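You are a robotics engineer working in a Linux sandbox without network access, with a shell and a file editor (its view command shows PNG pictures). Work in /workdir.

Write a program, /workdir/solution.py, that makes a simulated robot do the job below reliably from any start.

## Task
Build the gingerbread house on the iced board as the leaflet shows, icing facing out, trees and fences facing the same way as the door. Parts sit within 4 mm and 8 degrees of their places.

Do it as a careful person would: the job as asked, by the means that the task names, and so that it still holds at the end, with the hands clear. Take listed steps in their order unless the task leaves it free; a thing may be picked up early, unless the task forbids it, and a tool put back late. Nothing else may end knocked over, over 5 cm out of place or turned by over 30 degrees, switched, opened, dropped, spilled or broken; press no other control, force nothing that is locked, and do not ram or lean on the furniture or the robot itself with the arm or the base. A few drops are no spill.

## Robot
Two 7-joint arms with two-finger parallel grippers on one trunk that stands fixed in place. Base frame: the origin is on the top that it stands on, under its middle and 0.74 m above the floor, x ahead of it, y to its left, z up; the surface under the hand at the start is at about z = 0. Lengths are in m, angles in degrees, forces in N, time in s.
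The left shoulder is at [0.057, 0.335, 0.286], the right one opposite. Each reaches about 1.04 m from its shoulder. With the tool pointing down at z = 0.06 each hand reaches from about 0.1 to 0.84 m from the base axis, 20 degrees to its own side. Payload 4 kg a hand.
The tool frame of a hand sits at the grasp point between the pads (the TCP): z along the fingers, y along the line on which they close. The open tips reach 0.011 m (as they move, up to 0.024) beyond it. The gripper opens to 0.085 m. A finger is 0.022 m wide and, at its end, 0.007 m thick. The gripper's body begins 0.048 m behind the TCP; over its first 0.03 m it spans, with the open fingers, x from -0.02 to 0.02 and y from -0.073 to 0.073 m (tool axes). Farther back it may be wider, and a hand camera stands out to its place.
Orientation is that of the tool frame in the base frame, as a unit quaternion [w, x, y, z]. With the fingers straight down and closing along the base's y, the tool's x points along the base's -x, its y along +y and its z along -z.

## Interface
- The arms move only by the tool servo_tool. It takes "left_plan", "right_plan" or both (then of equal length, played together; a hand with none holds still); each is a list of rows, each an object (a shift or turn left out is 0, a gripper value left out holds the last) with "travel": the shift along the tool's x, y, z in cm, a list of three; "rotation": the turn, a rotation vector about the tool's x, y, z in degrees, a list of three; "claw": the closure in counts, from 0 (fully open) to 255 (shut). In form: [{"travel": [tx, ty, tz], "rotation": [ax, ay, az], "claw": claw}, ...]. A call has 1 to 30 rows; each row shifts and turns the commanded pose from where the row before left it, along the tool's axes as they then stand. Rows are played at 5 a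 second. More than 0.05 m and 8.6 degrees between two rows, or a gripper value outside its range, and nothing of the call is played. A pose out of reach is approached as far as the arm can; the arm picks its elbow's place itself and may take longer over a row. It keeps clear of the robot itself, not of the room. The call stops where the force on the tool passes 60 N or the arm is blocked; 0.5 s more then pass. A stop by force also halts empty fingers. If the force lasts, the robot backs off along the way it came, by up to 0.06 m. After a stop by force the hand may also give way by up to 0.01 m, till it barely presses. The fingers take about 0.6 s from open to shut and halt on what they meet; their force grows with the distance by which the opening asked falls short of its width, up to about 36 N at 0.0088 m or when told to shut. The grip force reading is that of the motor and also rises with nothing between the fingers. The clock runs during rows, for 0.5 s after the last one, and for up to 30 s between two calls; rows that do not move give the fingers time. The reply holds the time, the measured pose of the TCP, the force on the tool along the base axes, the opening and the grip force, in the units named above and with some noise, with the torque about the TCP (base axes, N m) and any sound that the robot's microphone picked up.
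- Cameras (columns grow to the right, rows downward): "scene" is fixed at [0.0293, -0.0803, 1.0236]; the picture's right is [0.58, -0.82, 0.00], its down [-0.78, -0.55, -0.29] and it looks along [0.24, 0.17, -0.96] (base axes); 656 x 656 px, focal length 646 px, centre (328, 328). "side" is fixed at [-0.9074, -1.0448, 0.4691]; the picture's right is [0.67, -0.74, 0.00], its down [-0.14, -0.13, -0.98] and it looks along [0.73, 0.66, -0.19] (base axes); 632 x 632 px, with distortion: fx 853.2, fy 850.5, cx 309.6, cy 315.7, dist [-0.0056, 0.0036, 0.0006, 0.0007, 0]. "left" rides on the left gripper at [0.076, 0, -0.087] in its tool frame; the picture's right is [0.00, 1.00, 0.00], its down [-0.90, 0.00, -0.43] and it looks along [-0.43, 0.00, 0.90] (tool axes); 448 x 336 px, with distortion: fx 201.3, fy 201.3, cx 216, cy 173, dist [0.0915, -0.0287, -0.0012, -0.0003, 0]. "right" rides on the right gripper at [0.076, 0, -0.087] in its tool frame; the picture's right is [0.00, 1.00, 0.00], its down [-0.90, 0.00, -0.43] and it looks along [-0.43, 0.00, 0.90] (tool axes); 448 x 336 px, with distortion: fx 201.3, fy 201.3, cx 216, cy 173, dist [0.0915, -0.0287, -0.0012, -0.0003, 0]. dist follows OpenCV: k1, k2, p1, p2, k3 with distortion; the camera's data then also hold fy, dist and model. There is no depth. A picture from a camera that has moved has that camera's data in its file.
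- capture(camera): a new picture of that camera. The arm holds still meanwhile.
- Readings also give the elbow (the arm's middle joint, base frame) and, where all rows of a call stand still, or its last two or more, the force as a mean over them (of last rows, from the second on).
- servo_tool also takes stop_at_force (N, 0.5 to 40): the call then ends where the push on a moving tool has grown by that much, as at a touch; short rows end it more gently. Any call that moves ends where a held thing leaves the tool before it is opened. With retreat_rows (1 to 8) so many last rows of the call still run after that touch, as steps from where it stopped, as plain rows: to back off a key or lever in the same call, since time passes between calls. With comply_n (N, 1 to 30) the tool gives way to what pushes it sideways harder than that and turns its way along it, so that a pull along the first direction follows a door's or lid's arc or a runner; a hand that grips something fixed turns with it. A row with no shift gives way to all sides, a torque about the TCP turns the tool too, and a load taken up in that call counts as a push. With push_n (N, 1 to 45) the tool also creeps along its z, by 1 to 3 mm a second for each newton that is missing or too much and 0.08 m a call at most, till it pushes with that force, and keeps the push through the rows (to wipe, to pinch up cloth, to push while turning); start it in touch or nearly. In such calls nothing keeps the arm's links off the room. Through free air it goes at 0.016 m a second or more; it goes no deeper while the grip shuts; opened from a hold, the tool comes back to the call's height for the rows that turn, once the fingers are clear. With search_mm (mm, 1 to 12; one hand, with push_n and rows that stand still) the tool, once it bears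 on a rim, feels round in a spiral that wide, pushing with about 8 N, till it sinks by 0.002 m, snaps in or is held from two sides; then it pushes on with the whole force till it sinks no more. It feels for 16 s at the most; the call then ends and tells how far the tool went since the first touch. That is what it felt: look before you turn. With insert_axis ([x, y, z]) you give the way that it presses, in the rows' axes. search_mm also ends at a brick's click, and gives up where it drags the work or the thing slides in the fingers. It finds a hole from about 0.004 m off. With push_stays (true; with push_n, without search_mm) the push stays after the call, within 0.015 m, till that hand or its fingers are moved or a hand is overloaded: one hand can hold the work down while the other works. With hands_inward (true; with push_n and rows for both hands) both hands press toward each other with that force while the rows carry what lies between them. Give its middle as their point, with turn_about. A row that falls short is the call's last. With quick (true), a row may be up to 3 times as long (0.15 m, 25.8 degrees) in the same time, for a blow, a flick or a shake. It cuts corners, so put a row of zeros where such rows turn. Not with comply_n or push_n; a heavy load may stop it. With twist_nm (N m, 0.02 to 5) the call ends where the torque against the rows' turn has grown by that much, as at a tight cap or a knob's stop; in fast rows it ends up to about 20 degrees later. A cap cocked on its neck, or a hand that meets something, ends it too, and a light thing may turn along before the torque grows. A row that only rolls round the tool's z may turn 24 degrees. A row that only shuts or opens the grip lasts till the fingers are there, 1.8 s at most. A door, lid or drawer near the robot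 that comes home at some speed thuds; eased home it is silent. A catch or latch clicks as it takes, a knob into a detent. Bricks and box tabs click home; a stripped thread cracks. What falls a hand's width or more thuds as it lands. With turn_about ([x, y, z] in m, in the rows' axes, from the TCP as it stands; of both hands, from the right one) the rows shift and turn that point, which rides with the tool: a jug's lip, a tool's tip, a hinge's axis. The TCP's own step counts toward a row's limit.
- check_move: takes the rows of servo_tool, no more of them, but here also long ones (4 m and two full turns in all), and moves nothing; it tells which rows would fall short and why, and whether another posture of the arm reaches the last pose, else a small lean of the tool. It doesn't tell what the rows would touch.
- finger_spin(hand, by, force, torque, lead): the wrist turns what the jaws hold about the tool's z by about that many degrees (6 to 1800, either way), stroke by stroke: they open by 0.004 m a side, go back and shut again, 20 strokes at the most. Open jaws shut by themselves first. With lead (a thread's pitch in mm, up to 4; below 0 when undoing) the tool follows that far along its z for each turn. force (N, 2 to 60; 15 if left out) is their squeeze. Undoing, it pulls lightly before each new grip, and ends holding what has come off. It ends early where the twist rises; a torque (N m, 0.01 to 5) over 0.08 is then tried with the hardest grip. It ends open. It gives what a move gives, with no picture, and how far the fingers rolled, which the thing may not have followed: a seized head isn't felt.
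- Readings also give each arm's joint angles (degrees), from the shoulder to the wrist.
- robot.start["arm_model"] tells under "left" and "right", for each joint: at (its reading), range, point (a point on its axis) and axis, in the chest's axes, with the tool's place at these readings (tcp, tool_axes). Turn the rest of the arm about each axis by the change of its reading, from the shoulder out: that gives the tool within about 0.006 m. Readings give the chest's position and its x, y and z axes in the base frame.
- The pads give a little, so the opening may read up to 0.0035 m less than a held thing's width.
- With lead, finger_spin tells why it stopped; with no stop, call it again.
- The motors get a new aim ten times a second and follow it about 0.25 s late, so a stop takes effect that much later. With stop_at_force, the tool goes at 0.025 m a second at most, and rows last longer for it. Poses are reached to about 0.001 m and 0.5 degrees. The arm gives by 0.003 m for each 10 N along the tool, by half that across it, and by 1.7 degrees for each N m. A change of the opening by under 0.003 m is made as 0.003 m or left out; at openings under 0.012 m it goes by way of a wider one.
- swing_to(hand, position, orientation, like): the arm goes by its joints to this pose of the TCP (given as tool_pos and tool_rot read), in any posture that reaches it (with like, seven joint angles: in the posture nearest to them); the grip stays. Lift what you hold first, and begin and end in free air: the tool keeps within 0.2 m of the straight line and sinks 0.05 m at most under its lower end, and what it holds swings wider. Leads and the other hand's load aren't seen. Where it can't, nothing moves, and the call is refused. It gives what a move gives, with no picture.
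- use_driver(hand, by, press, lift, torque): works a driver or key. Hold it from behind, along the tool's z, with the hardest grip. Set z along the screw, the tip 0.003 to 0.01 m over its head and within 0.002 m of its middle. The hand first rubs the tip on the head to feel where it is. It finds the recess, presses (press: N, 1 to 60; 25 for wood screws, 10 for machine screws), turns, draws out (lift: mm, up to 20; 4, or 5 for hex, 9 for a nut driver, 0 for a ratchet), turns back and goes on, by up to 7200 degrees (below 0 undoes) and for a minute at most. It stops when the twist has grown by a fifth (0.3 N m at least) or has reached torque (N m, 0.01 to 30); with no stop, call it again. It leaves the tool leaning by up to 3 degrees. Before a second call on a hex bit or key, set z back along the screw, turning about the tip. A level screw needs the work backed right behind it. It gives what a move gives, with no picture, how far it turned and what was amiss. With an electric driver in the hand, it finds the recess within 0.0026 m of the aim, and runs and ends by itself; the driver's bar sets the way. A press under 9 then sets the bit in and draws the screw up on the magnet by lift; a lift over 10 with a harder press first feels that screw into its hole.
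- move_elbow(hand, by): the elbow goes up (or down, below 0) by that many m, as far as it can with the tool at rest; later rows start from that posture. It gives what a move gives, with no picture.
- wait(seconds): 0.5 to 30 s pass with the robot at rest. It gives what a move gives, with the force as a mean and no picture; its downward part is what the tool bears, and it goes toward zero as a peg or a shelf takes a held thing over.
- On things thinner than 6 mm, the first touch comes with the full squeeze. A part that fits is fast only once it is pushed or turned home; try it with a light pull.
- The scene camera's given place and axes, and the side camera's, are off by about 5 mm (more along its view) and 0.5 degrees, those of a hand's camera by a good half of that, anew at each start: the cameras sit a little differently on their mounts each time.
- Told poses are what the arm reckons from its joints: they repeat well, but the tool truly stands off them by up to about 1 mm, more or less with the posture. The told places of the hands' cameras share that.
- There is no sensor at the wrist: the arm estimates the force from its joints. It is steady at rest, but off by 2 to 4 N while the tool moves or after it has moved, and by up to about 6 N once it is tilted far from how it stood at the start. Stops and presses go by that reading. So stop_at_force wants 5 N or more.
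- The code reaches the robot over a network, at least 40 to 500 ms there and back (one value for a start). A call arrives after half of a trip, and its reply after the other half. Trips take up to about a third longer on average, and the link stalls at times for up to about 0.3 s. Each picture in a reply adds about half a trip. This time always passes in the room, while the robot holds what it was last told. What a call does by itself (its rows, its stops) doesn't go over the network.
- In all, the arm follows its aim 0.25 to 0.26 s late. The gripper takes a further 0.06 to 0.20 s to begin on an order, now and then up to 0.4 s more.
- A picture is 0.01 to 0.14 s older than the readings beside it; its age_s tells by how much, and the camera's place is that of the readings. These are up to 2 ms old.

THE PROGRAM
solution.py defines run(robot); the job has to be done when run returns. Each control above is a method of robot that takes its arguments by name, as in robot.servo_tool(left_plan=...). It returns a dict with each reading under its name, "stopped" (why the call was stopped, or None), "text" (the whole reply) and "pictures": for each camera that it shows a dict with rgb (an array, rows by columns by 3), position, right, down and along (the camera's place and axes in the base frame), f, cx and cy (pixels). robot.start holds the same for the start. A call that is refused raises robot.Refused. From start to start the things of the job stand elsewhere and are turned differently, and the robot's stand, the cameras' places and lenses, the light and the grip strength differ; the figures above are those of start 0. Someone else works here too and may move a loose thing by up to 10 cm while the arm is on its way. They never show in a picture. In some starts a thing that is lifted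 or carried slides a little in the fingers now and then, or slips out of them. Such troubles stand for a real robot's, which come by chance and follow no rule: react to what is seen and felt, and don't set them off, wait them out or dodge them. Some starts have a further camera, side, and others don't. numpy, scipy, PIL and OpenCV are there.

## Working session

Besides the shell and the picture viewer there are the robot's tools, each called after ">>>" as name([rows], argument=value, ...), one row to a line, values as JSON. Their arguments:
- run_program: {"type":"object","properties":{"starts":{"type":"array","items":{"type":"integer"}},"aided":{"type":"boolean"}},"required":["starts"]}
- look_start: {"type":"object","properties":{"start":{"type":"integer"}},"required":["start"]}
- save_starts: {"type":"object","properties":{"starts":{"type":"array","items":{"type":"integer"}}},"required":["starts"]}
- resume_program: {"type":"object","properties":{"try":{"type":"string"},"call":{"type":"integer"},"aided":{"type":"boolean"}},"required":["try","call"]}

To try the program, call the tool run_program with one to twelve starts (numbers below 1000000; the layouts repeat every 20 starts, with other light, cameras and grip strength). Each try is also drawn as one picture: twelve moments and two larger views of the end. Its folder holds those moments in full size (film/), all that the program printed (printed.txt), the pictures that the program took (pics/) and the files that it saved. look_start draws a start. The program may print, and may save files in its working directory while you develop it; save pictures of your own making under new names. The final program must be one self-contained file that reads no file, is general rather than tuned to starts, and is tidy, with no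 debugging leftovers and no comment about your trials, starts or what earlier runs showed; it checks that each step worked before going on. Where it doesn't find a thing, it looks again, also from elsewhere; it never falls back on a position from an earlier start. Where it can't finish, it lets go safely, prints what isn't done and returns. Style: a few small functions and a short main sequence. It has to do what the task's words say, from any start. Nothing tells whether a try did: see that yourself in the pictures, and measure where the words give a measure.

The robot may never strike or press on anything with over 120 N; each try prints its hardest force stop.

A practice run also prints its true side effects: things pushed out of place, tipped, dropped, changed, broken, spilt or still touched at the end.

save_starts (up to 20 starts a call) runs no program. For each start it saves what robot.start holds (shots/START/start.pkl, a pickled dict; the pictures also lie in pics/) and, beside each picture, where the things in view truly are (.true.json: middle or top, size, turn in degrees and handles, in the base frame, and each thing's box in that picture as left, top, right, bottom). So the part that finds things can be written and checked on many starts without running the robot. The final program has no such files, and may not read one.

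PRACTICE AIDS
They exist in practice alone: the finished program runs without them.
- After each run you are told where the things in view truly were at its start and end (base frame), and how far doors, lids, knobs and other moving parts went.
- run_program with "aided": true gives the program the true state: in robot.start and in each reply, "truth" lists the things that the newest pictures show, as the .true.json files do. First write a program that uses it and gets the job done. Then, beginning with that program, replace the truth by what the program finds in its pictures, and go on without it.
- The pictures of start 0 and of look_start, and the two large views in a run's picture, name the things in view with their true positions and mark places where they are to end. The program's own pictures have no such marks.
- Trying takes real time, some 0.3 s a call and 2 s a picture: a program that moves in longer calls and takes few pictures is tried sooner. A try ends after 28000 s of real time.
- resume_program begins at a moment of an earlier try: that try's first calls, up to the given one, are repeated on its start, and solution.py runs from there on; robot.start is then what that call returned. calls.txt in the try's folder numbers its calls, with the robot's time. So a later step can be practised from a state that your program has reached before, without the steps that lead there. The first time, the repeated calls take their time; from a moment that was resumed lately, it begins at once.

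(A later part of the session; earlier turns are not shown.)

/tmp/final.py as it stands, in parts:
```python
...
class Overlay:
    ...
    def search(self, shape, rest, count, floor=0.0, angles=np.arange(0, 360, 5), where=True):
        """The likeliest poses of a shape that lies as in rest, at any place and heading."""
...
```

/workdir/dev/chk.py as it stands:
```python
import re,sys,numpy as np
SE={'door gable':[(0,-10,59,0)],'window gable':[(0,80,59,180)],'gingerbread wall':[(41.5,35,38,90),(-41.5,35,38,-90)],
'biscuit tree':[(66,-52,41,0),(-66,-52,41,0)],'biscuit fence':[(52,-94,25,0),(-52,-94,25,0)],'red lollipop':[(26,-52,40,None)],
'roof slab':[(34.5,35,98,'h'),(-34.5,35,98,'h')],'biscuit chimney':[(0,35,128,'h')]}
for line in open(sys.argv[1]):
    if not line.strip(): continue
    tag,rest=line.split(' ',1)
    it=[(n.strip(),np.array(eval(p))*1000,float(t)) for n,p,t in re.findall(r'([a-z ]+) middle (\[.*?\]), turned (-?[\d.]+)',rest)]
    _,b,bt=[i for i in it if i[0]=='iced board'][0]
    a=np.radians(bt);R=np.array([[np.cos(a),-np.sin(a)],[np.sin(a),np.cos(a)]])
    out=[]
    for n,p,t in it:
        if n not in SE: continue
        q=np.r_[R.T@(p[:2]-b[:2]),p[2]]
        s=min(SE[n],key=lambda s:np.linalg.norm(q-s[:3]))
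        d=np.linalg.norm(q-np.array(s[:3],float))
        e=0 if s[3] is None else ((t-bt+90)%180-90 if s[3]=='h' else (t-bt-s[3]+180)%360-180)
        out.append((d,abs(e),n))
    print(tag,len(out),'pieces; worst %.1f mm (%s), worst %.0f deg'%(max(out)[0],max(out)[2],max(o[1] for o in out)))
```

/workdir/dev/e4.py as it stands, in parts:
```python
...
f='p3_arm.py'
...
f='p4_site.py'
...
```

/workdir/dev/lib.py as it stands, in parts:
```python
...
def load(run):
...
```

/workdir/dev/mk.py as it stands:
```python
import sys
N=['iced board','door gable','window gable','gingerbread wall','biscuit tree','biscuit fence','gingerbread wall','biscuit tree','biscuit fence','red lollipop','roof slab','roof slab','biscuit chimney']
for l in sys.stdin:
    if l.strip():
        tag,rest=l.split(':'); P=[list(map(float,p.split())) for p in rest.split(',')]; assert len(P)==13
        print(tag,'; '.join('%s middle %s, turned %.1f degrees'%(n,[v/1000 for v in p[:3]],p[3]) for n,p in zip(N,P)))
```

>>> run_program(starts=[234,235,236,237,238,239,240,241,243,244,245,253])

```text
start 234: the program ran to its end; ended at 1407 s after 822 calls; force stops 0; side effects: none; picture: runs/093_start234/film.png
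truly, at the start (base frame, m): iced board middle [0.326, 0.029, 0.009], turned -92.0 degrees; door gable middle [0.429, 0.234, 0.059], turned -86.0 degrees; window gable middle [0.418, 0.374, 0.059], turned -86.0 degrees; gingerbread wall middle [0.359, 0.369, 0.038], turned -86.0 degrees; biscuit tree middle [0.359, -0.165, 0.041], turned -91.0 degrees; biscuit fence middle [0.298, -0.193, 0.025], turned -91.0 degrees; gingerbread wall middle [0.369, 0.229, 0.038], turned -86.0 degrees; biscuit tree middle [0.358, -0.241, 0.041], turned -91.0 degrees; biscuit fence middle [0.297, -0.293, 0.025], turned -91.0 degrees; red lollipop middle [0.101, -0.151, 0.008], turned -95.0 degrees; roof slab middle [0.215, 0.366, 0.012], turned -98.0 degrees; roof slab middle [0.154, 0.215, 0.012], turned -84.0 degrees; biscuit chimney middle [0.12, 0.089, 0.019], turned 106.0 degrees; gingerbread leaflet middle [0.577, -0.068, 0.133], turned -91.0 degrees; biscuit rack middle [0.394, 0.301, 0.009], turned -86.0 degrees; biscuit rack middle [0.328, -0.243, 0.009], turned -91.0 degrees
truly, at the end (base frame, m): iced board middle [0.326, 0.029, 0.009], turned -92.0 degrees; door gable middle [0.316, 0.03, 0.059], turned -92.0 degrees; window gable middle [0.406, 0.027, 0.059], turned 88.0 degrees; gingerbread wall middle [0.36, -0.013, 0.038], turned -2.0 degrees; biscuit tree middle [0.276, 0.097, 0.041], turned -91.0 degrees; biscuit fence middle [0.233, 0.085, 0.025], turned -92.0 degrees; gingerbread wall middle [0.363, 0.07, 0.038], turned 178.0 degrees; biscuit tree middle [0.272, -0.036, 0.041], turned -92.0 degrees; biscuit fence middle [0.23, -0.019, 0.025], turned -91.0 degrees; red lollipop middle [0.274, 0.006, 0.04], turned 58.0 degrees; roof slab middle [0.36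, -0.006, 0.098], turned 88.0 degrees; roof slab middle [0.362, 0.063, 0.098], turned 88.0 degrees; biscuit chimney middle [0.361, 0.029, 0.128], turned 88.0 degrees; piston rod middle [0.225, -0.49, 0.05], turned -90.0 degrees; press foot middle [0.315, -0.62, 0.013], turned -90.0 degrees; white piston middle [0.225, -0.73, 0.014], turned -90.0 degrees
The house is built.

start 235: the program ran to its end; ended at 1627 s after 780 calls; force stops 0; side effects: none; picture: runs/093_start235/film.png
truly, at the start (base frame, m): iced board middle [0.336, -0.081, 0.009], turned -84.0 degrees; door gable middle [0.413, 0.135, 0.059], turned -88.0 degrees; window gable middle [0.408, 0.275, 0.059], turned -88.0 degrees; gingerbread wall middle [0.348, 0.273, 0.038], turned -88.0 degrees; biscuit tree middle [0.363, -0.258, 0.041], turned -86.0 degrees; biscuit fence middle [0.305, -0.29, 0.025], turned -86.0 degrees; gingerbread wall middle [0.353, 0.133, 0.038], turned -88.0 degrees; biscuit tree middle [0.368, -0.333, 0.041], turned -86.0 degrees; biscuit fence middle [0.312, -0.39, 0.025], turned -86.0 degrees; red lollipop middle [0.406, -0.283, 0.008], turned -153.0 degrees; roof slab middle [0.17, 0.221, 0.012], turned -142.0 degrees; roof slab middle [0.149, 0.101, 0.012], turned -95.0 degrees; biscuit chimney middle [0.188, -0.312, 0.019], turned 147.0 degrees; gingerbread leaflet middle [0.579, -0.08, 0.133], turned -90.0 degrees; biscuit rack middle [0.38, 0.204, 0.009], turned -88.0 degrees; biscuit rack middle [0.338, -0.338, 0.009], turned -86.0 degrees
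truly, at the end (base frame, m): iced board middle [0.336, -0.081, 0.009], turned -84.0 degrees; door gable middle [0.326, -0.081, 0.059], turned -85.0 degrees; window gable middle [0.416, -0.073, 0.059], turned 95.0 degrees; gingerbread wall middle [0.375, -0.119, 0.038], turned 6.0 degrees; biscuit tree middle [0.277, -0.021, 0.041], turned -84.0 degrees; biscuit fence middle [0.238, -0.038, 0.025], turned -84.0 degrees; gingerbread wall middle [0.367, -0.036, 0.038], turned -174.0 degrees; biscuit tree middle [0.291, -0.152, 0.041], turned -84.0 degrees; biscuit fence middle [0.248, -0.141, 0.025], turned -84.0 degrees; red lollipop middle [0.287, -0.112, 0.04], turned 132.0 degrees; roof slab middle [0.374, -0.112, 0.098], turned 95.0 degrees; roof slab middle [0.367, -0.043, 0.098], turned -85.0 degrees; biscuit chimney middle [0.369, -0.078, 0.128], turned 95.0 degrees; piston rod middle [0.225, -0.59, 0.05], turned -90.0 degrees; star disc middle [0.225, -0.518, 0.033], turned -90.0 degrees; parts holder middle [0.225, -0.55, 0.016], turned -90.0 degrees
lollipop: the fingers do not get round the lollipop
The house is built.

start 236: the program ran to its end; ended at 1335 s after 689 calls; force stops 0; side effects: none; picture: runs/093_start236/film.png
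truly, at the start (base frame, m): iced board middle [0.39, -0.044, 0.009], turned -91.0 degrees; door gable middle [0.454, 0.165, 0.059], turned -92.0 degrees; window gable middle [0.46, 0.305, 0.059], turned -92.0 degrees; gingerbread wall middle [0.4, 0.308, 0.038], turned -92.0 degrees; biscuit tree middle [0.467, -0.194, 0.041], turned -90.0 degrees; biscuit fence middle [0.407, -0.222, 0.025], turned -90.0 degrees; gingerbread wall middle [0.394, 0.168, 0.038], turned -92.0 degrees; biscuit tree middle [0.466, -0.27, 0.041], turned -90.0 degrees; biscuit fence middle [0.406, -0.322, 0.025], turned -90.0 degrees; red lollipop middle [0.313, -0.324, 0.008], turned -138.0 degrees; roof slab middle [0.255, 0.315, 0.012], turned -149.0 degrees; roof slab middle [0.217, 0.149, 0.012], turned -78.0 degrees; biscuit chimney middle [0.195, -0.222, 0.019], turned -53.0 degrees; gingerbread leaflet middle [0.627, -0.051, 0.133], turned -89.0 degrees; biscuit rack middle [0.427, 0.237, 0.009], turned -92.0 degrees; biscuit rack middle [0.436, -0.272, 0.009], turned -90.0 degrees
truly, at the end (base frame, m): iced board middle [0.39, -0.044, 0.009], turned -91.0 degrees; door gable middle [0.38, -0.043, 0.059], turned -91.0 degrees; window gable middle [0.47, -0.046, 0.059], turned 88.0 degrees; gingerbread wall middle [0.424, -0.087, 0.038], turned -1.0 degrees; biscuit tree middle [0.34, 0.023, 0.041], turned -91.0 degrees; biscuit fence middle [0.297, 0.011, 0.025], turned -91.0 degrees; gingerbread wall middle [0.426, -0.004, 0.038], turned 179.0 degrees; biscuit tree middle [0.336, -0.109, 0.041], turned -91.0 degrees; biscuit fence middle [0.295, -0.093, 0.025], turned -91.0 degrees; red lollipop middle [0.338, -0.069, 0.04], turned 88.0 degrees; roof slab middle [0.425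, -0.079, 0.098], turned -92.0 degrees; roof slab middle [0.426, -0.011, 0.098], turned -92.0 degrees; biscuit chimney middle [0.425, -0.045, 0.128], turned -92.0 degrees; piston rod middle [0.275, -0.54, 0.05], turned -90.0 degrees; star disc middle [0.275, -0.468, 0.033], turned -90.0 degrees; parts holder middle [0.275, -0.5, 0.016], turned -90.0 degrees
The house is built.

start 237: the program ran to its end; ended at 1486 s after 724 calls; force stops 0; side effects: none; picture: runs/093_start237/film.png
truly, at the start (base frame, m): iced board middle [0.361, -0.039, 0.009], turned 90.0 degrees; door gable middle [0.436, 0.171, 0.059], turned -95.0 degrees; window gable middle [0.447, 0.311, 0.059], turned -95.0 degrees; gingerbread wall middle [0.387, 0.316, 0.038], turned -95.0 degrees; biscuit tree middle [0.336, -0.202, 0.041], turned -87.0 degrees; biscuit fence middle [0.278, -0.233, 0.025], turned -87.0 degrees; gingerbread wall middle [0.376, 0.176, 0.038], turned -95.0 degrees; biscuit tree middle [0.34, -0.278, 0.041], turned -87.0 degrees; biscuit fence middle [0.283, -0.333, 0.025], turned -87.0 degrees; red lollipop middle [0.186, -0.069, 0.008], turned -96.0 degrees; roof slab middle [0.252, 0.349, 0.012], turned -40.0 degrees; roof slab middle [0.145, 0.097, 0.012], turned 172.0 degrees; biscuit chimney middle [0.423, -0.343, 0.019], turned 70.0 degrees; gingerbread leaflet middle [0.599, 0.007, 0.133], turned -87.0 degrees; biscuit rack middle [0.412, 0.244, 0.009], turned -95.0 degrees; chilled dough log middle [0.415, -0.45, 0.04], turned -90.0 degrees
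truly, at the end (base frame, m): iced board middle [0.361, -0.039, 0.009], turned 90.0 degrees; door gable middle [0.371, -0.04, 0.059], turned 90.0 degrees; window gable middle [0.281, -0.038, 0.059], turned -91.0 degrees; gingerbread wall middle [0.326, 0.003, 0.038], turned 180.0 degrees; biscuit tree middle [0.412, -0.106, 0.041], turned 90.0 degrees; biscuit fence middle [0.455, -0.093, 0.025], turned 90.0 degrees; gingerbread wall middle [0.326, -0.081, 0.038], turned 0.0 degrees; biscuit tree middle [0.414, 0.026, 0.041], turned 90.0 degrees; biscuit fence middle [0.455, 0.011, 0.025], turned 90.0 degrees; red lollipop middle [0.413, -0.014, 0.04], turned -137.0 degrees; roof slab middle [0.326, -0.005, 0.098], turned -91.0 degrees; roof slab middle [0.325, -0.073, 0.098], turned 89.0 degrees; biscuit chimney middle [0.325, -0.039, 0.128], turned 89.0 degrees; piston rod middle [0.275, -0.54, 0.05], turned -90.0 degrees; star disc middle [0.275, -0.468, 0.033], turned -90.0 degrees; parts holder middle [0.275, -0.5, 0.016], turned -90.0 degrees
The house is built.

start 238: the program ran to its end; ended at 1353 s after 673 calls; force stops 0; side effects: none; picture: runs/093_start238/film.png
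truly, at the start (base frame, m): iced board middle [0.39, -0.131, 0.009], turned -98.0 degrees; door gable middle [0.46, 0.107, 0.059], turned -95.0 degrees; window gable middle [0.472, 0.247, 0.059], turned -95.0 degrees; gingerbread wall middle [0.412, 0.252, 0.038], turned -95.0 degrees; biscuit tree middle [0.448, -0.32, 0.041], turned -90.0 degrees; biscuit fence middle [0.388, -0.348, 0.025], turned -90.0 degrees; gingerbread wall middle [0.4, 0.113, 0.038], turned -95.0 degrees; biscuit tree middle [0.448, -0.396, 0.041], turned -90.0 degrees; biscuit fence middle [0.388, -0.448, 0.025], turned -90.0 degrees; red lollipop middle [0.291, -0.36, 0.008], turned 130.0 degrees; roof slab middle [0.175, 0.224, 0.012], turned 179.0 degrees; roof slab middle [0.158, -0.003, 0.012], turned -127.0 degrees; biscuit chimney middle [0.177, -0.314, 0.019], turned 47.0 degrees; biscuit rack middle [0.418, -0.398, 0.009], turned -90.0 degrees; gingerbread leaflet middle [0.63, -0.116, 0.133], turned -89.0 degrees; biscuit rack middle [0.436, 0.18, 0.009], turned -95.0 degrees
truly, at the end (base frame, m): iced board middle [0.39, -0.131, 0.009], turned -98.0 degrees; door gable middle [0.38, -0.13, 0.059], turned -98.0 degrees; window gable middle [0.469, -0.143, 0.059], turned 82.0 degrees; gingerbread wall middle [0.419, -0.177, 0.038], turned -8.0 degrees; biscuit tree middle [0.348, -0.059, 0.041], turned -98.0 degrees; biscuit fence middle [0.305, -0.066, 0.025], turned -98.0 degrees; gingerbread wall middle [0.43, -0.095, 0.038], turned 172.0 degrees; biscuit tree middle [0.329, -0.189, 0.041], turned -98.0 degrees; biscuit fence middle [0.29, -0.169, 0.025], turned -98.0 degrees; red lollipop middle [0.335, -0.15, 0.04], turned 53.0 degrees; roof slab middle [0.42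, -0.171, 0.098], turned -98.0 degrees; roof slab middle [0.429, -0.102, 0.098], turned -98.0 degrees; biscuit chimney middle [0.425, -0.137, 0.128], turned 82.0 degrees; piston rod middle [0.275, -0.64, 0.05], turned -90.0 degrees; star disc middle [0.275, -0.568, 0.033], turned -90.0 degrees; parts holder middle [0.275, -0.6, 0.016], turned -90.0 degrees
The house is built.

start 239: the program ran to its end; ended at 1492 s after 790 calls; force stops 0; side effects: none; picture: runs/093_start239/film.png
truly, at the start (base frame, m): iced board middle [0.399, -0.038, 0.009], turned -89.0 degrees; door gable middle [0.455, 0.176, 0.059], turned -98.0 degrees; window gable middle [0.474, 0.315, 0.059], turned -98.0 degrees; gingerbread wall middle [0.415, 0.323, 0.038], turned -98.0 degrees; biscuit tree middle [0.415, -0.182, 0.041], turned -90.0 degrees; biscuit fence middle [0.355, -0.21, 0.025], turned -90.0 degrees; gingerbread wall middle [0.395, 0.185, 0.038], turned -98.0 degrees; biscuit tree middle [0.415, -0.258, 0.041], turned -90.0 degrees; biscuit fence middle [0.355, -0.31, 0.025], turned -90.0 degrees; red lollipop middle [0.236, -0.383, 0.008], turned 136.0 degrees; roof slab middle [0.28, 0.329, 0.012], turned 100.0 degrees; roof slab middle [0.274, 0.128, 0.012], turned -71.0 degrees; biscuit chimney middle [0.17, -0.195, 0.019], turned -98.0 degrees; biscuit rack middle [0.435, 0.25, 0.009], turned -98.0 degrees; biscuit rack middle [0.385, -0.26, 0.009], turned -90.0 degrees; gingerbread leaflet middle [0.629, -0.03, 0.133], turned -90.0 degrees
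truly, at the end (base frame, m): iced board middle [0.399, -0.038, 0.009], turned -89.0 degrees; door gable middle [0.389, -0.038, 0.059], turned -89.0 degrees; window gable middle [0.479, -0.037, 0.059], turned 91.0 degrees; gingerbread wall middle [0.435, -0.079, 0.038], turned 1.0 degrees; biscuit tree middle [0.346, 0.028, 0.041], turned -89.0 degrees; biscuit fence middle [0.304, 0.013, 0.025], turned -89.0 degrees; gingerbread wall middle [0.433, 0.004, 0.038], turned -179.0 degrees; biscuit tree middle [0.348, -0.105, 0.041], turned -89.0 degrees; biscuit fence middle [0.306, -0.091, 0.025], turned -89.0 degrees; red lollipop middle [0.347, -0.065, 0.04], turned 62.0 degrees; roof slab middle [0.435, -0.072, 0.098], turned -89.0 degrees; roof slab middle [0.433, -0.003, 0.098], turned -89.0 degrees; biscuit chimney middle [0.434, -0.038, 0.128], turned -89.0 degrees; piston rod middle [0.275, -0.54, 0.05], turned -90.0 degrees; star disc middle [0.275, -0.468, 0.033], turned -90.0 degrees; parts holder middle [0.275, -0.5, 0.016], turned -90.0 degrees
The house is built.

start 240: the program ran to its end; ended at 1469 s after 702 calls; force stops 0; side effects: none; picture: runs/093_start240/film.png
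truly, at the start (base frame, m): iced board middle [0.346, 0.009, 0.009], turned -92.0 degrees; door gable middle [0.467, 0.25, 0.059], turned -86.0 degrees; window gable middle [0.458, 0.39, 0.059], turned -86.0 degrees; gingerbread wall middle [0.398, 0.386, 0.038], turned -86.0 degrees; biscuit tree middle [0.42, -0.169, 0.041], turned -115.0 degrees; biscuit fence middle [0.353, -0.169, 0.025], turned -115.0 degrees; gingerbread wall middle [0.407, 0.247, 0.038], turned -86.0 degrees; biscuit tree middle [0.387, -0.238, 0.041], turned -115.0 degrees; biscuit fence middle [0.311, -0.26, 0.025], turned -115.0 degrees; red lollipop middle [0.184, -0.1, 0.008], turned 176.0 degrees; roof slab middle [0.218, 0.361, 0.012], turned -126.0 degrees; roof slab middle [0.193, 0.206, 0.012], turned -164.0 degrees; biscuit chimney middle [0.487, -0.165, 0.019], turned -147.0 degrees; biscuit rack middle [0.433, 0.318, 0.009], turned -86.0 degrees; gingerbread leaflet middle [0.629, 0.02, 0.133], turned -90.0 degrees; biscuit rack middle [0.359, -0.227, 0.009], turned -115.0 degrees
truly, at the end (base frame, m): iced board middle [0.346, 0.009, 0.009], turned -92.0 degrees; door gable middle [0.337, 0.01, 0.059], turned -93.0 degrees; window gable middle [0.427, 0.005, 0.059], turned 87.0 degrees; gingerbread wall middle [0.38, -0.034, 0.038], turned -2.0 degrees; biscuit tree middle [0.297, 0.078, 0.041], turned -92.0 degrees; biscuit fence middle [0.255, 0.065, 0.025], turned -92.0 degrees; gingerbread wall middle [0.384, 0.049, 0.038], turned 178.0 degrees; biscuit tree middle [0.292, -0.054, 0.041], turned -92.0 degrees; biscuit fence middle [0.251, -0.038, 0.025], turned -92.0 degrees; red lollipop middle [0.294, -0.015, 0.04], turned 57.0 degrees; roof slab middle [0.38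, -0.027, 0.098], turned -93.0 degrees; roof slab middle [0.383, 0.042, 0.098], turned 87.0 degrees; biscuit chimney middle [0.382, 0.008, 0.128], turned -93.0 degrees; piston rod middle [0.275, -0.49, 0.05], turned -90.0 degrees; white piston middle [0.275, -0.73, 0.014], turned -90.0 degrees; press foot middle [0.365, -0.62, 0.013], turned -90.0 degrees
The house is built.

start 241: the program ran to its end; ended at 1339 s after 733 calls; force stops 0; side effects: none; picture: runs/093_start241/film.png
truly, at the start (base frame, m): iced board middle [0.239, -0.138, 0.009], turned -88.0 degrees; door gable middle [0.371, 0.052, 0.059], turned -94.0 degrees; window gable middle [0.381, 0.192, 0.059], turned -94.0 degrees; gingerbread wall middle [0.321, 0.196, 0.038], turned -94.0 degrees; biscuit tree middle [0.289, -0.318, 0.041], turned -85.0 degrees; biscuit fence middle [0.232, -0.352, 0.025], turned -85.0 degrees; gingerbread wall middle [0.311, 0.056, 0.038], turned -94.0 degrees; biscuit tree middle [0.296, -0.394, 0.041], turned -85.0 degrees; biscuit fence middle [0.241, -0.451, 0.025], turned -85.0 degrees; red lollipop middle [0.393, -0.328, 0.008], turned -68.0 degrees; roof slab middle [0.056, 0.182, 0.012], turned -15.0 degrees; roof slab middle [0.184, 0.031, 0.012], turned -77.0 degrees; biscuit chimney middle [0.404, -0.4, 0.019], turned -86.0 degrees; gingerbread leaflet middle [0.529, -0.13, 0.133], turned -90.0 degrees; chilled dough log middle [0.315, -0.55, 0.04], turned -90.0 degrees; biscuit rack middle [0.346, 0.124, 0.009], turned -94.0 degrees
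truly, at the end (base frame, m): iced board middle [0.239, -0.138, 0.009], turned -88.0 degrees; door gable middle [0.228, -0.138, 0.059], turned -88.0 degrees; window gable middle [0.319, -0.135, 0.059], turned 92.0 degrees; gingerbread wall middle [0.275, -0.178, 0.038], turned 2.0 degrees; biscuit tree middle [0.185, -0.074, 0.041], turned -88.0 degrees; biscuit fence middle [0.143, -0.088, 0.025], turned -88.0 degrees; gingerbread wall middle [0.273, -0.095, 0.038], turned -178.0 degrees; biscuit tree middle [0.189, -0.206, 0.041], turned -88.0 degrees; biscuit fence middle [0.147, -0.192, 0.025], turned -88.0 degrees; red lollipop middle [0.188, -0.165, 0.04], turned 45.0 degrees; roof slab middle [0.276, -0.171, 0.098], turned 92.0 degrees; roof slab middle [0.273, -0.102, 0.098], turned -88.0 degrees; biscuit chimney middle [0.274, -0.137, 0.128], turned -88.0 degrees; piston rod middle [0.175, -0.64, 0.05], turned -90.0 degrees; star disc middle [0.175, -0.568, 0.033], turned -90.0 degrees; clear barrel middle [0.315, -0.64, 0.05], turned -90.0 degrees
The house is built.

start 243: the program ran to its end; ended at 1644 s after 775 calls; force stops 0; side effects: none; picture: runs/093_start243/film.png
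truly, at the start (base frame, m): iced board middle [0.357, -0.027, 0.009], turned -92.0 degrees; door gable middle [0.468, 0.205, 0.059], turned -95.0 degrees; window gable middle [0.48, 0.344, 0.059], turned -95.0 degrees; gingerbread wall middle [0.42, 0.35, 0.038], turned -95.0 degrees; biscuit tree middle [0.415, -0.182, 0.041], turned -90.0 degrees; biscuit fence middle [0.355, -0.21, 0.025], turned -90.0 degrees; gingerbread wall middle [0.409, 0.21, 0.038], turned -95.0 degrees; biscuit tree middle [0.415, -0.258, 0.041], turned -90.0 degrees; biscuit fence middle [0.355, -0.31, 0.025], turned -90.0 degrees; red lollipop middle [0.542, -0.375, 0.008], turned -109.0 degrees; roof slab middle [0.24, 0.293, 0.012], turned 66.0 degrees; roof slab middle [0.265, 0.158, 0.012], turned -57.0 degrees; biscuit chimney middle [0.23, -0.242, 0.019], turned -150.0 degrees; biscuit rack middle [0.385, -0.26, 0.009], turned -90.0 degrees; gingerbread leaflet middle [0.629, -0.03, 0.133], turned -90.0 degrees; biscuit rack middle [0.444, 0.277, 0.009], turned -95.0 degrees
truly, at the end (base frame, m): iced board middle [0.357, -0.027, 0.009], turned -92.0 degrees; door gable middle [0.346, -0.027, 0.059], turned -92.0 degrees; window gable middle [0.437, -0.03, 0.059], turned 88.0 degrees; gingerbread wall middle [0.39, -0.07, 0.038], turned -2.0 degrees; biscuit tree middle [0.307, 0.041, 0.041], turned -92.0 degrees; biscuit fence middle [0.265, 0.029, 0.025], turned -92.0 degrees; gingerbread wall middle [0.394, 0.013, 0.038], turned 178.0 degrees; biscuit tree middle [0.302, -0.091, 0.041], turned -92.0 degrees; biscuit fence middle [0.261, -0.075, 0.025], turned -92.0 degrees; red lollipop middle [0.304, -0.051, 0.04], turned 53.0 degrees; roof slab middle [0.391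, -0.063, 0.098], turned 88.0 degrees; roof slab middle [0.393, 0.006, 0.098], turned -92.0 degrees; biscuit chimney middle [0.392, -0.029, 0.128], turned -92.0 degrees; piston rod middle [0.275, -0.54, 0.05], turned -90.0 degrees; star disc middle [0.275, -0.468, 0.033], turned -90.0 degrees; parts holder middle [0.275, -0.5, 0.016], turned -90.0 degrees
The house is built.

start 244: the program ran to its end; ended at 1533 s after 759 calls; force stops 0; side effects: none; picture: runs/093_start244/film.png
truly, at the start (base frame, m): iced board middle [0.391, -0.034, 0.009], turned -85.0 degrees; door gable middle [0.404, 0.188, 0.059], turned -90.0 degrees; window gable middle [0.403, 0.328, 0.059], turned -90.0 degrees; gingerbread wall middle [0.343, 0.328, 0.038], turned -90.0 degrees; biscuit tree middle [0.381, -0.214, 0.041], turned -85.0 degrees; biscuit fence middle [0.324, -0.247, 0.025], turned -85.0 degrees; gingerbread wall middle [0.344, 0.188, 0.038], turned -90.0 degrees; biscuit tree middle [0.387, -0.289, 0.041], turned -85.0 degrees; biscuit fence middle [0.332, -0.346, 0.025], turned -85.0 degrees; red lollipop middle [0.513, -0.325, 0.008], turned 113.0 degrees; roof slab middle [0.242, 0.359, 0.012], turned -156.0 degrees; roof slab middle [0.23, 0.174, 0.012], turned 136.0 degrees; biscuit chimney middle [0.183, -0.325, 0.019], turned 82.0 degrees; chilled dough log middle [0.415, -0.45, 0.04], turned -90.0 degrees; biscuit rack middle [0.358, -0.294, 0.009], turned -85.0 degrees; gingerbread leaflet middle [0.629, -0.03, 0.133], turned -90.0 degrees
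truly, at the end (base frame, m): iced board middle [0.391, -0.035, 0.009], turned -85.0 degrees; door gable middle [0.381, -0.035, 0.059], turned -85.0 degrees; window gable middle [0.471, -0.028, 0.059], turned 95.0 degrees; gingerbread wall middle [0.43, -0.073, 0.038], turned 5.0 degrees; biscuit tree middle [0.333, 0.027, 0.041], turned -85.0 degrees; biscuit fence middle [0.293, 0.009, 0.025], turned -85.0 degrees; gingerbread wall middle [0.422, 0.01, 0.038], turned -175.0 degrees; biscuit tree middle [0.345, -0.105, 0.041], turned -85.0 degrees; biscuit fence middle [0.303, -0.094, 0.025], turned -85.0 degrees; red lollipop middle [0.342, -0.065, 0.04], turned 66.0 degrees; roof slab middle [0.43, -0.065, 0.098], turned -85.0 degrees; roof slab middle [0.423, 0.003, 0.098], turned 95.0 degrees; biscuit chimney middle [0.426, -0.031, 0.128], turned 95.0 degrees; piston rod middle [0.275, -0.54, 0.05], turned -90.0 degrees; star disc middle [0.275, -0.468, 0.033], turned -90.0 degrees; parts holder middle [0.275, -0.5, 0.016], turned -90.0 degrees
The house is built.

start 245: the program ran to its end; ended at 1453 s after 814 calls; force stops 0; side effects: none; picture: runs/093_start245/film.png
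truly, at the start (base frame, m): iced board middle [0.365, -0.03, 0.009], turned -90.0 degrees; door gable middle [0.462, 0.175, 0.059], turned -92.0 degrees; window gable middle [0.467, 0.315, 0.059], turned -92.0 degrees; gingerbread wall middle [0.407, 0.317, 0.038], turned -92.0 degrees; biscuit tree middle [0.34, -0.177, 0.041], turned -59.0 degrees; biscuit fence middle [0.303, -0.232, 0.025], turned -59.0 degrees; gingerbread wall middle [0.402, 0.177, 0.038], turned -92.0 degrees; biscuit tree middle [0.379, -0.242, 0.041], turned -59.0 degrees; biscuit fence middle [0.355, -0.318, 0.025], turned -59.0 degrees; red lollipop middle [0.488, -0.24, 0.008], turned -14.0 degrees; roof slab middle [0.142, 0.198, 0.012], turned 145.0 degrees; roof slab middle [0.284, 0.14, 0.012], turned -91.0 degrees; biscuit chimney middle [0.196, -0.148, 0.019], turned -137.0 degrees; biscuit rack middle [0.435, 0.246, 0.009], turned -92.0 degrees; gingerbread leaflet middle [0.629, -0.03, 0.133], turned -90.0 degrees; biscuit rack middle [0.354, -0.26, 0.009], turned -59.0 degrees
truly, at the end (base frame, m): iced board middle [0.31, -0.003, 0.009], turned -90.0 degrees; door gable middle [0.3, -0.002, 0.059], turned -90.0 degrees; window gable middle [0.391, -0.003, 0.059], turned 90.0 degrees; gingerbread wall middle [0.346, -0.045, 0.038], turned 0.0 degrees; biscuit tree middle [0.258, 0.062, 0.041], turned -90.0 degrees; biscuit fence middle [0.216, 0.049, 0.025], turned -90.0 degrees; gingerbread wall middle [0.345, 0.039, 0.038], turned -180.0 degrees; biscuit tree middle [0.258, -0.069, 0.041], turned -90.0 degrees; biscuit fence middle [0.216, -0.055, 0.025], turned -90.0 degrees; red lollipop middle [0.258, -0.029, 0.04], turned 46.0 degrees; roof slab middle [0.346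, -0.037, 0.098], turned -91.0 degrees; roof slab middle [0.345, 0.032, 0.098], turned -91.0 degrees; biscuit chimney middle [0.345, -0.003, 0.128], turned -91.0 degrees; piston rod middle [0.275, -0.54, 0.05], turned -90.0 degrees; star disc middle [0.275, -0.468, 0.033], turned -90.0 degrees; parts holder middle [0.275, -0.5, 0.016], turned -90.0 degrees
door gable: the board is not where it was
The house is built.

start 253: the program ran to its end; ended at 1309 s after 733 calls; force stops 0; side effects: none; picture: runs/093_start253/film.png
truly, at the start (base frame, m): iced board middle [0.333, -0.031, 0.009], turned -85.0 degrees; door gable middle [0.474, 0.164, 0.059], turned -95.0 degrees; window gable middle [0.485, 0.304, 0.059], turned -95.0 degrees; gingerbread wall middle [0.425, 0.309, 0.038], turned -95.0 degrees; biscuit tree middle [0.432, -0.224, 0.041], turned -83.0 degrees; biscuit fence middle [0.376, -0.259, 0.025], turned -83.0 degrees; gingerbread wall middle [0.414, 0.169, 0.038], turned -95.0 degrees; biscuit tree middle [0.442, -0.299, 0.041], turned -83.0 degrees; biscuit fence middle [0.389, -0.358, 0.025], turned -83.0 degrees; red lollipop middle [0.175, -0.178, 0.008], turned -103.0 degrees; roof slab middle [0.301, 0.328, 0.012], turned 115.0 degrees; roof slab middle [0.274, 0.176, 0.012], turned -111.0 degrees; biscuit chimney middle [0.21, -0.35, 0.019], turned 93.0 degrees; biscuit rack middle [0.412, -0.305, 0.009], turned -83.0 degrees; gingerbread leaflet middle [0.629, -0.03, 0.133], turned -90.0 degrees; chilled dough log middle [0.415, -0.45, 0.04], turned -90.0 degrees
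truly, at the end (base frame, m): iced board middle [0.333, -0.031, 0.009], turned -85.0 degrees; door gable middle [0.323, -0.031, 0.059], turned -85.0 degrees; window gable middle [0.413, -0.025, 0.059], turned 95.0 degrees; gingerbread wall middle [0.372, -0.069, 0.038], turned 5.0 degrees; biscuit tree middle [0.276, 0.03, 0.041], turned -85.0 degrees; biscuit fence middle [0.235, 0.013, 0.025], turned -85.0 degrees; gingerbread wall middle [0.365, 0.014, 0.038], turned -175.0 degrees; biscuit tree middle [0.287, -0.101, 0.041], turned -85.0 degrees; biscuit fence middle [0.244, -0.091, 0.025], turned -85.0 degrees; red lollipop middle [0.284, -0.061, 0.04], turned 48.0 degrees; roof slab middle [0.371, -0.062, 0.098], turned -86.0 degrees; roof slab middle [0.366, 0.006, 0.098], turned -86.0 degrees; biscuit chimney middle [0.369, -0.028, 0.128], turned 94.0 degrees; piston rod middle [0.275, -0.54, 0.05], turned -90.0 degrees; star disc middle [0.275, -0.468, 0.033], turned -90.0 degrees; parts holder middle [0.275, -0.5, 0.016], turned -90.0 degrees
The house is built.
```

```bash
cd /workdir/dev; python mk.py > ends/093.txt <<'E'
234: 326 29 9 -92, 316 30 59 -92, 406 27 59 88, 360 -13 38 -2, 276 97 41 -91, 233 85 25 -92, 363 70 38 178, 272 -36 41 -92, 230 -19 25 -91, 274 6 40 58, 360 -6 98 88, 362 63 98 88, 361 29 128 88
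235: 336 -81 9 -84, 326 -81 59 -85, 416 -73 59 95, 375 -119 38 6, 277 -21 41 -84, 238 -38 25 -84, 367 -36 38 -174, 291 -152 41 -84, 248 -141 25 -84, 287 -112 40 132, 374 -112 98 95, 367 -43 98 -85, 369 -78 128 95
236: 390 -44 9 -91, 380 -43 59 -91, 470 -46 59 88, 424 -87 38 -1, 340 23 41 -91, 297 11 25 -91, 426 -4 38 179, 336 -109 41 -91, 295 -93 25 -91, 338 -69 40 88, 425 -79 98 -92, 426 -11 98 -92, 425 -45 128 -92
237: 361 -39 9 90, 371 -40 59 90, 281 -38 59 -91, 326 3 38 180, 412 -106 41 90, 455 -93 25 90, 326 -81 38 0, 414 26 41 90, 455 11 25 90, 413 -14 40 -137, 326 -5 98 -91, 325 -73 98 89, 325 -39 128 89
238: 390 -131 9 -98, 380 -130 59 -98, 469 -143 59 82, 419 -177 38 -8, 348 -59 41 -98, 305 -66 25 -98, 430 -95 38 172, 329 -189 41 -98, 290 -169 25 -98, 335 -150 40 53, 420 -171 98 -98, 429 -102 98 -98, 425 -137 128 82
239: 399 -38 9 -89, 389 -38 59 -89, 479 -37 59 91, 435 -79 38 1, 346 28 41 -89, 304 13 25 -89, 433 4 38 -179, 348 -105 41 -89, 306 -91 25 -89, 347 -65 40 62, 435 -72 98 -89, 433 -3 98 -89, 434 -38 128 -89
240: 346 9 9 -92, 337 10 59 -93, 427 5 59 87, 380 -34 38 -2, 297 78 41 -92, 255 65 25 -92, 384 49 38 178, 292 -54 41 -92, 251 -38 25 -92, 294 -15 40 57, 380 -27 98 -93, 383 42 98 87, 382 8 128 -93
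241: 239 -138 9 -88, 228 -138 59 -88, 319 -135 59 92, 275 -178 38 2, 185 -74 41 -88, 143 -88 25 -88, 273 -95 38 -178, 189 -206 41 -88, 147 -192 25 -88, 188 -165 40 45, 276 -171 98 92, 273 -102 98 -88, 274 -137 128 -88
243: 357 -27 9 -92, 346 -27 59 -92, 437 -30 59 88, 390 -70 38 -2, 307 41 41 -92, 265 29 25 -92, 394 13 38 178, 302 -91 41 -92, 261 -75 25 -92, 304 -51 40 53, 391 -63 98 88, 393 6 98 -92, 392 -29 128 -92
244: 391 -35 9 -85, 381 -35 59 -85, 471 -28 59 95, 430 -73 38 5, 333 27 41 -85, 293 9 25 -85, 422 10 38 -175, 345 -105 41 -85, 303 -94 25 -85, 342 -65 40 66, 430 -65 98 -85, 423 3 98 95, 426 -31 128 95
245: 310 -3 9 -90, 300 -2 59 -90, 391 -3 59 90, 346 -45 38 0, 258 62 41 -90, 216 49 25 -90, 345 39 38 -180, 258 -69 41 -90, 216 -55 25 -90, 258 -29 40 46, 346 -37 98 -91, 345 32 98 -91, 345 -3 128 -91
253: 333 -31 9 -85, 323 -31 59 -85, 413 -25 59 95, 372 -69 38 5, 276 30 41 -85, 235 13 25 -85, 365 14 38 -175, 287 -101 41 -85, 244 -91 25 -85, 284 -61 40 48, 371 -62 98 -86, 366 6 98 -86, 369 -28 128 94
E
python chk.py ends/093.txt; cmp ../solution.py final_v11.py && echo same; grep -nE "open\(|pickle|DEV|say\(|truth|print\(|start [0-9]|trial|earlier run" ../solution.py; tail -45 ../solution.py
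```

```text
234 12 pieces; worst 1.5 mm (red lollipop), worst 1 deg
235 12 pieces; worst 1.9 mm (biscuit chimney), worst 1 deg
236 12 pieces; worst 1.4 mm (biscuit fence), worst 1 deg
237 12 pieces; worst 2.0 mm (biscuit fence), worst 1 deg
238 12 pieces; worst 1.2 mm (biscuit chimney), worst 0 deg
239 12 pieces; worst 0.9 mm (biscuit tree), worst 0 deg
240 12 pieces; worst 1.8 mm (biscuit fence), worst 1 deg
241 12 pieces; worst 1.3 mm (biscuit fence), worst 0 deg
243 12 pieces; worst 1.1 mm (door gable), worst 0 deg
244 12 pieces; worst 1.7 mm (roof slab), worst 0 deg
245 12 pieces; worst 1.1 mm (roof slab), worst 1 deg
253 12 pieces; worst 1.2 mm (roof slab), worst 1 deg
same
2001:            print(f"{name}: {trouble}")
2021:        print(trouble)
2024:    print("Not done: " + ", ".join(undone) if undone else "The house is built.")
    strays = [other for other in room.loose if other.shape is piece.shape and not overlap(other, piece)]
    if len(strays) > others:
        carry_out(site, piece.step)
    else:
        room.loose = [other for other in room.loose if not overlap(other, piece)]
        room.built.append(piece)


def attempt(site, name, action, *arguments):
    """Do something, looking round anew after each trouble; tells whether it is done."""
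    for offset in (0.0, 0.03, -0.03, 0.015, -0.015, 0.045):
        try:
            if not site.surveyed:
                site.first_survey(offset)
            elif not site.up_to_date:
                clear_hands(site)
                site.survey(offset)
            site.up_to_date = True
            action(site, *arguments)
            return True
        except (Trouble, site.robot.Refused) as trouble:
            print(f"{name}: {trouble}")
            site.up_to_date = False
    return False


def build(site, steps):
    for done, step in enumerate(steps):
        if step.name in ("left roof slab", "chimney"):
            attempt(site, "house", put_right, steps[:done])
        if not attempt(site, step.name, carry_out, step):
            return
    attempt(site, "house", put_right, steps)


def run(robot):
    site, steps = Site(robot), leaflet_steps()
    try:
        build(site, steps)
        clear_hands(site)
    except (Trouble, robot.Refused) as trouble:
        print(trouble)
    done = [p.step for p in site.room.built if p not in site.lost and sits(site, p.step, p, strictly=False)]
    undone = [step.name for step in steps if step not in done]
    print("Not done: " + ", ".join(undone) if undone else "The house is built.")
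```

View /workdir/runs/093_start245/film.png

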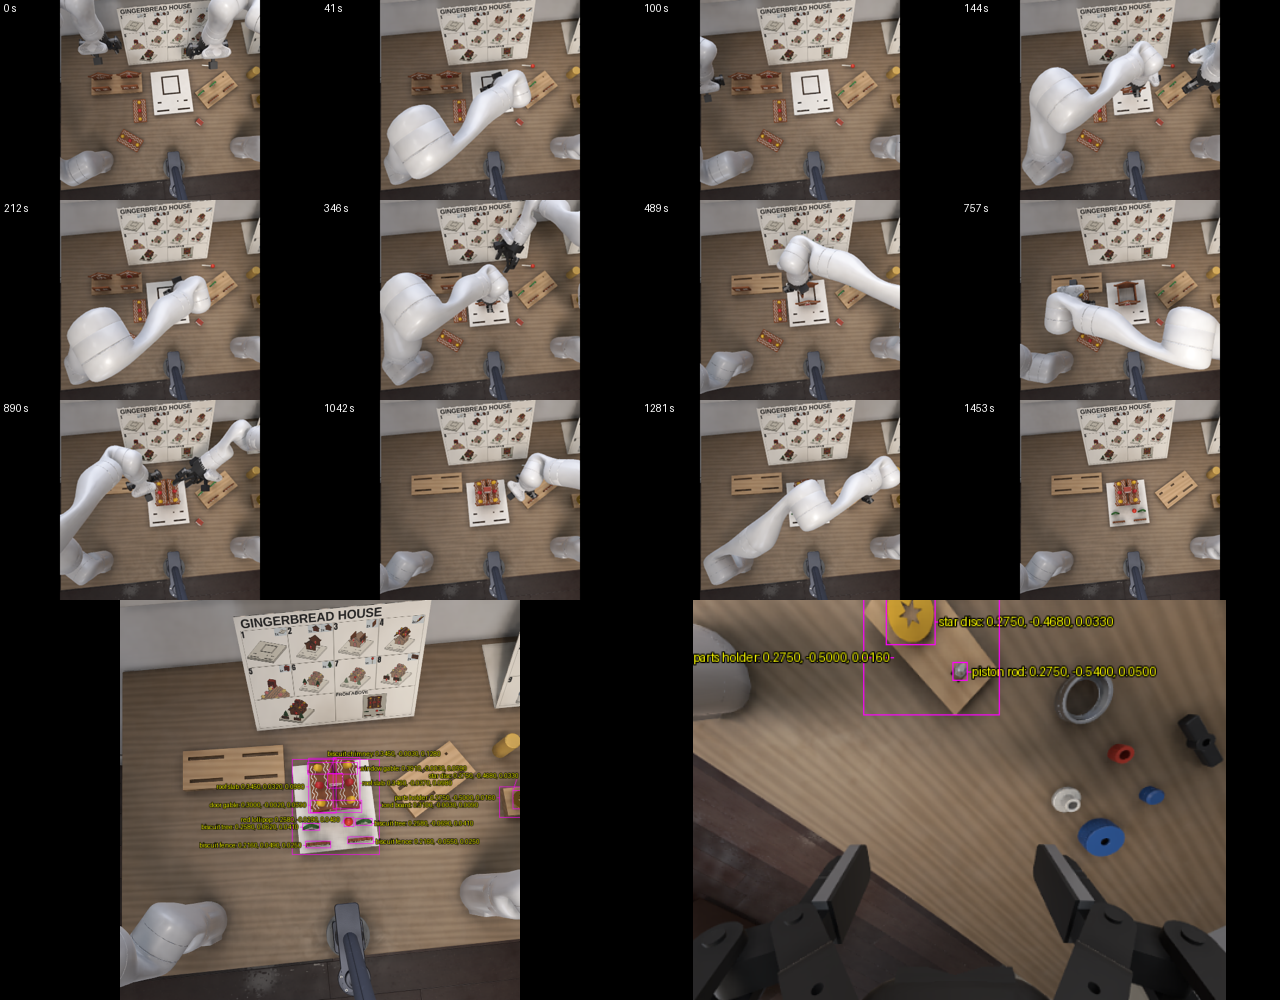

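```bash
cd /workdir/dev; cat > t96.py <<'E'
import glob,json,cv2,numpy as np,re
ims=[]
E={l.split()[0]:l for f in ('ends/092.txt','ends/093.txt') for l in open(f)}
for r in sorted(glob.glob('/workdir/runs/09[23]_start*')):
    s=r.split('start')[1]; m=re.search(r'iced board middle (\[.*?\]), turned (-?[\d.]+)',E[s]); b=np.array(eval(m[1])); a=np.radians(float(m[2]))
    front=np.array([np.sin(a),-np.cos(a),0]); c=b+[0,0,.045]
    fs=sorted(glob.glob(r+'/pics/*.png'),key=lambda f:int(f.split('/')[-1].split('_')[0]))[-3:]
    D=[json.load(open(f[:-3]+'json')) for f in fs]; k=np.argmax([(np.array(d['position'])-c)@front for d in D]); d=D[k]
    R=np.array([d['right'],d['down'],d['along']]); px=lambda p:(lambda q:q[:2]/q[2]*d['f']+[d['cx'],d['cy']])(R@(p-d['position']))
    p=px(c); u=px(c-front*.02+[0,0,.02])-p
    M=cv2.getRotationMatrix2D(tuple(p),np.degrees(np.arctan2(u[0],-u[1])),1.35); M[:,2]+=[150,140]-p
    im=cv2.warpAffine(cv2.imread(fs[k]),M,(300,300),flags=cv2.INTER_CUBIC); cv2.putText(im,s,(5,18),0,.6,(0,255,255),2); ims.append(im)
cv2.imwrite('/workdir/v/a.png',np.vstack([np.hstack(ims[i:i+5]) for i in range(0,20,5)]))
E
python t96.py; cat ../runs/09[23]_start*/printed.txt | sort | uniq -c
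```

```text
     20 The house is built.
      1 door gable: the board is not where it was
      1 lollipop: the fingers do not get round the lollipop
```

View /workdir/v/a.png

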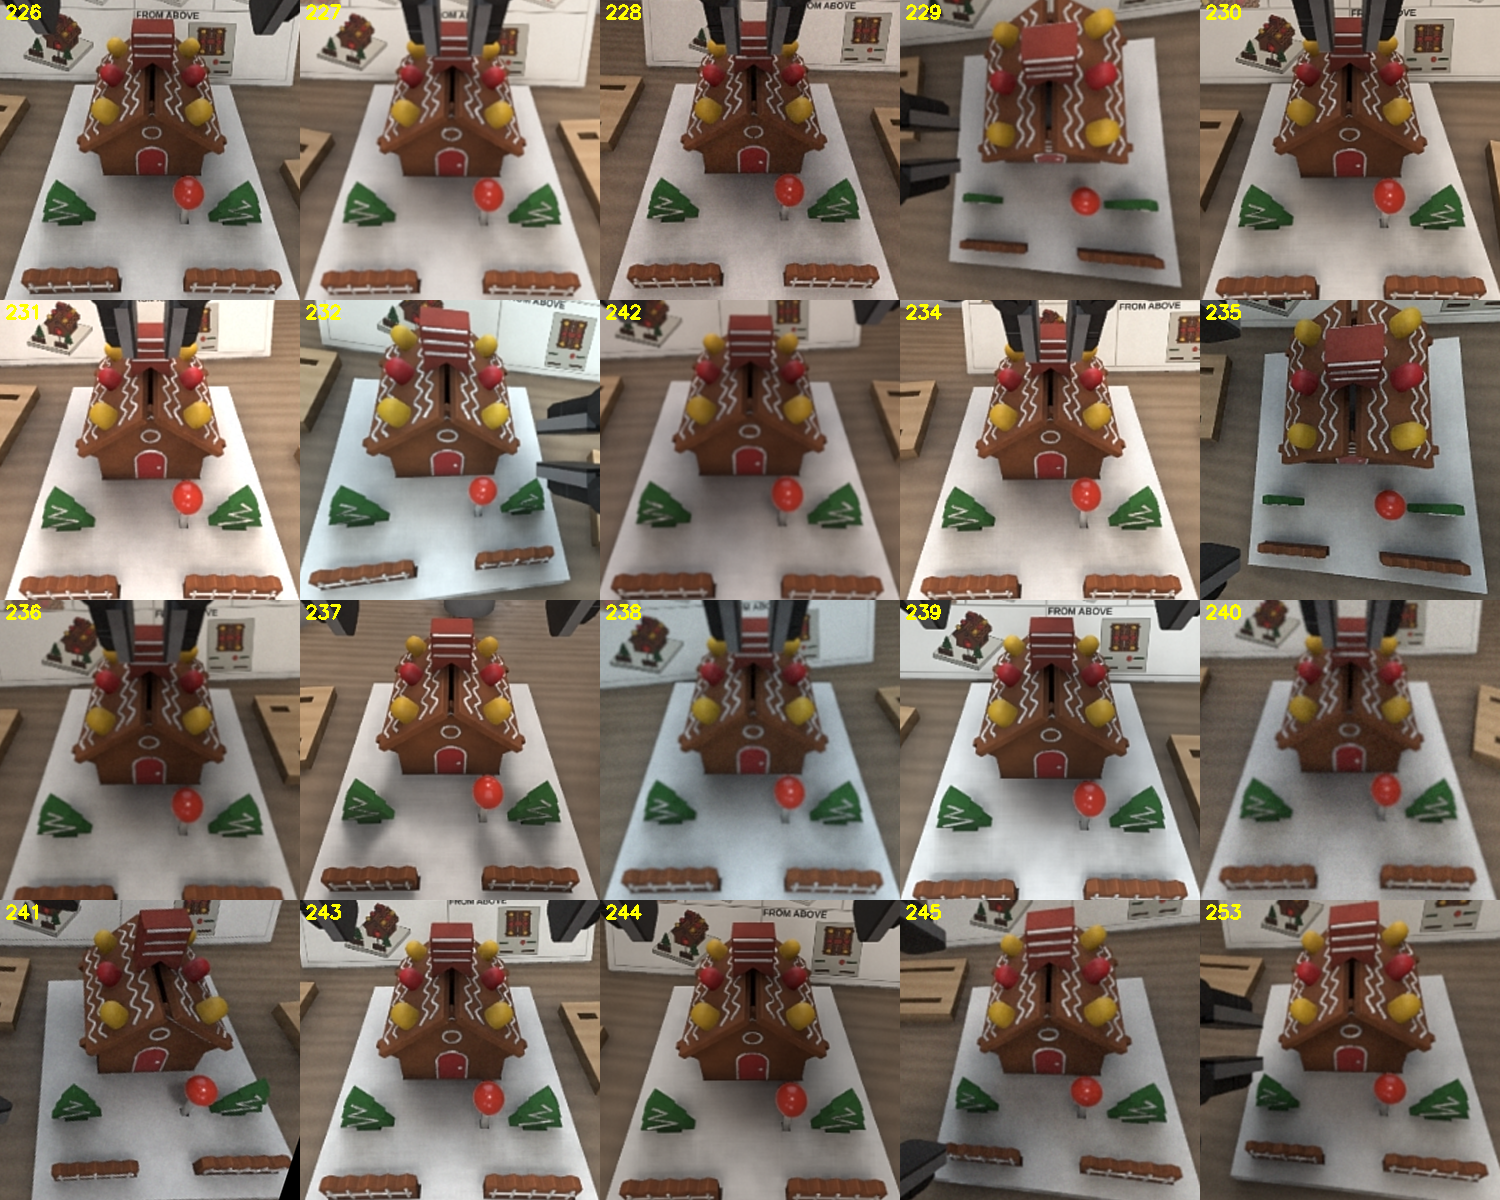

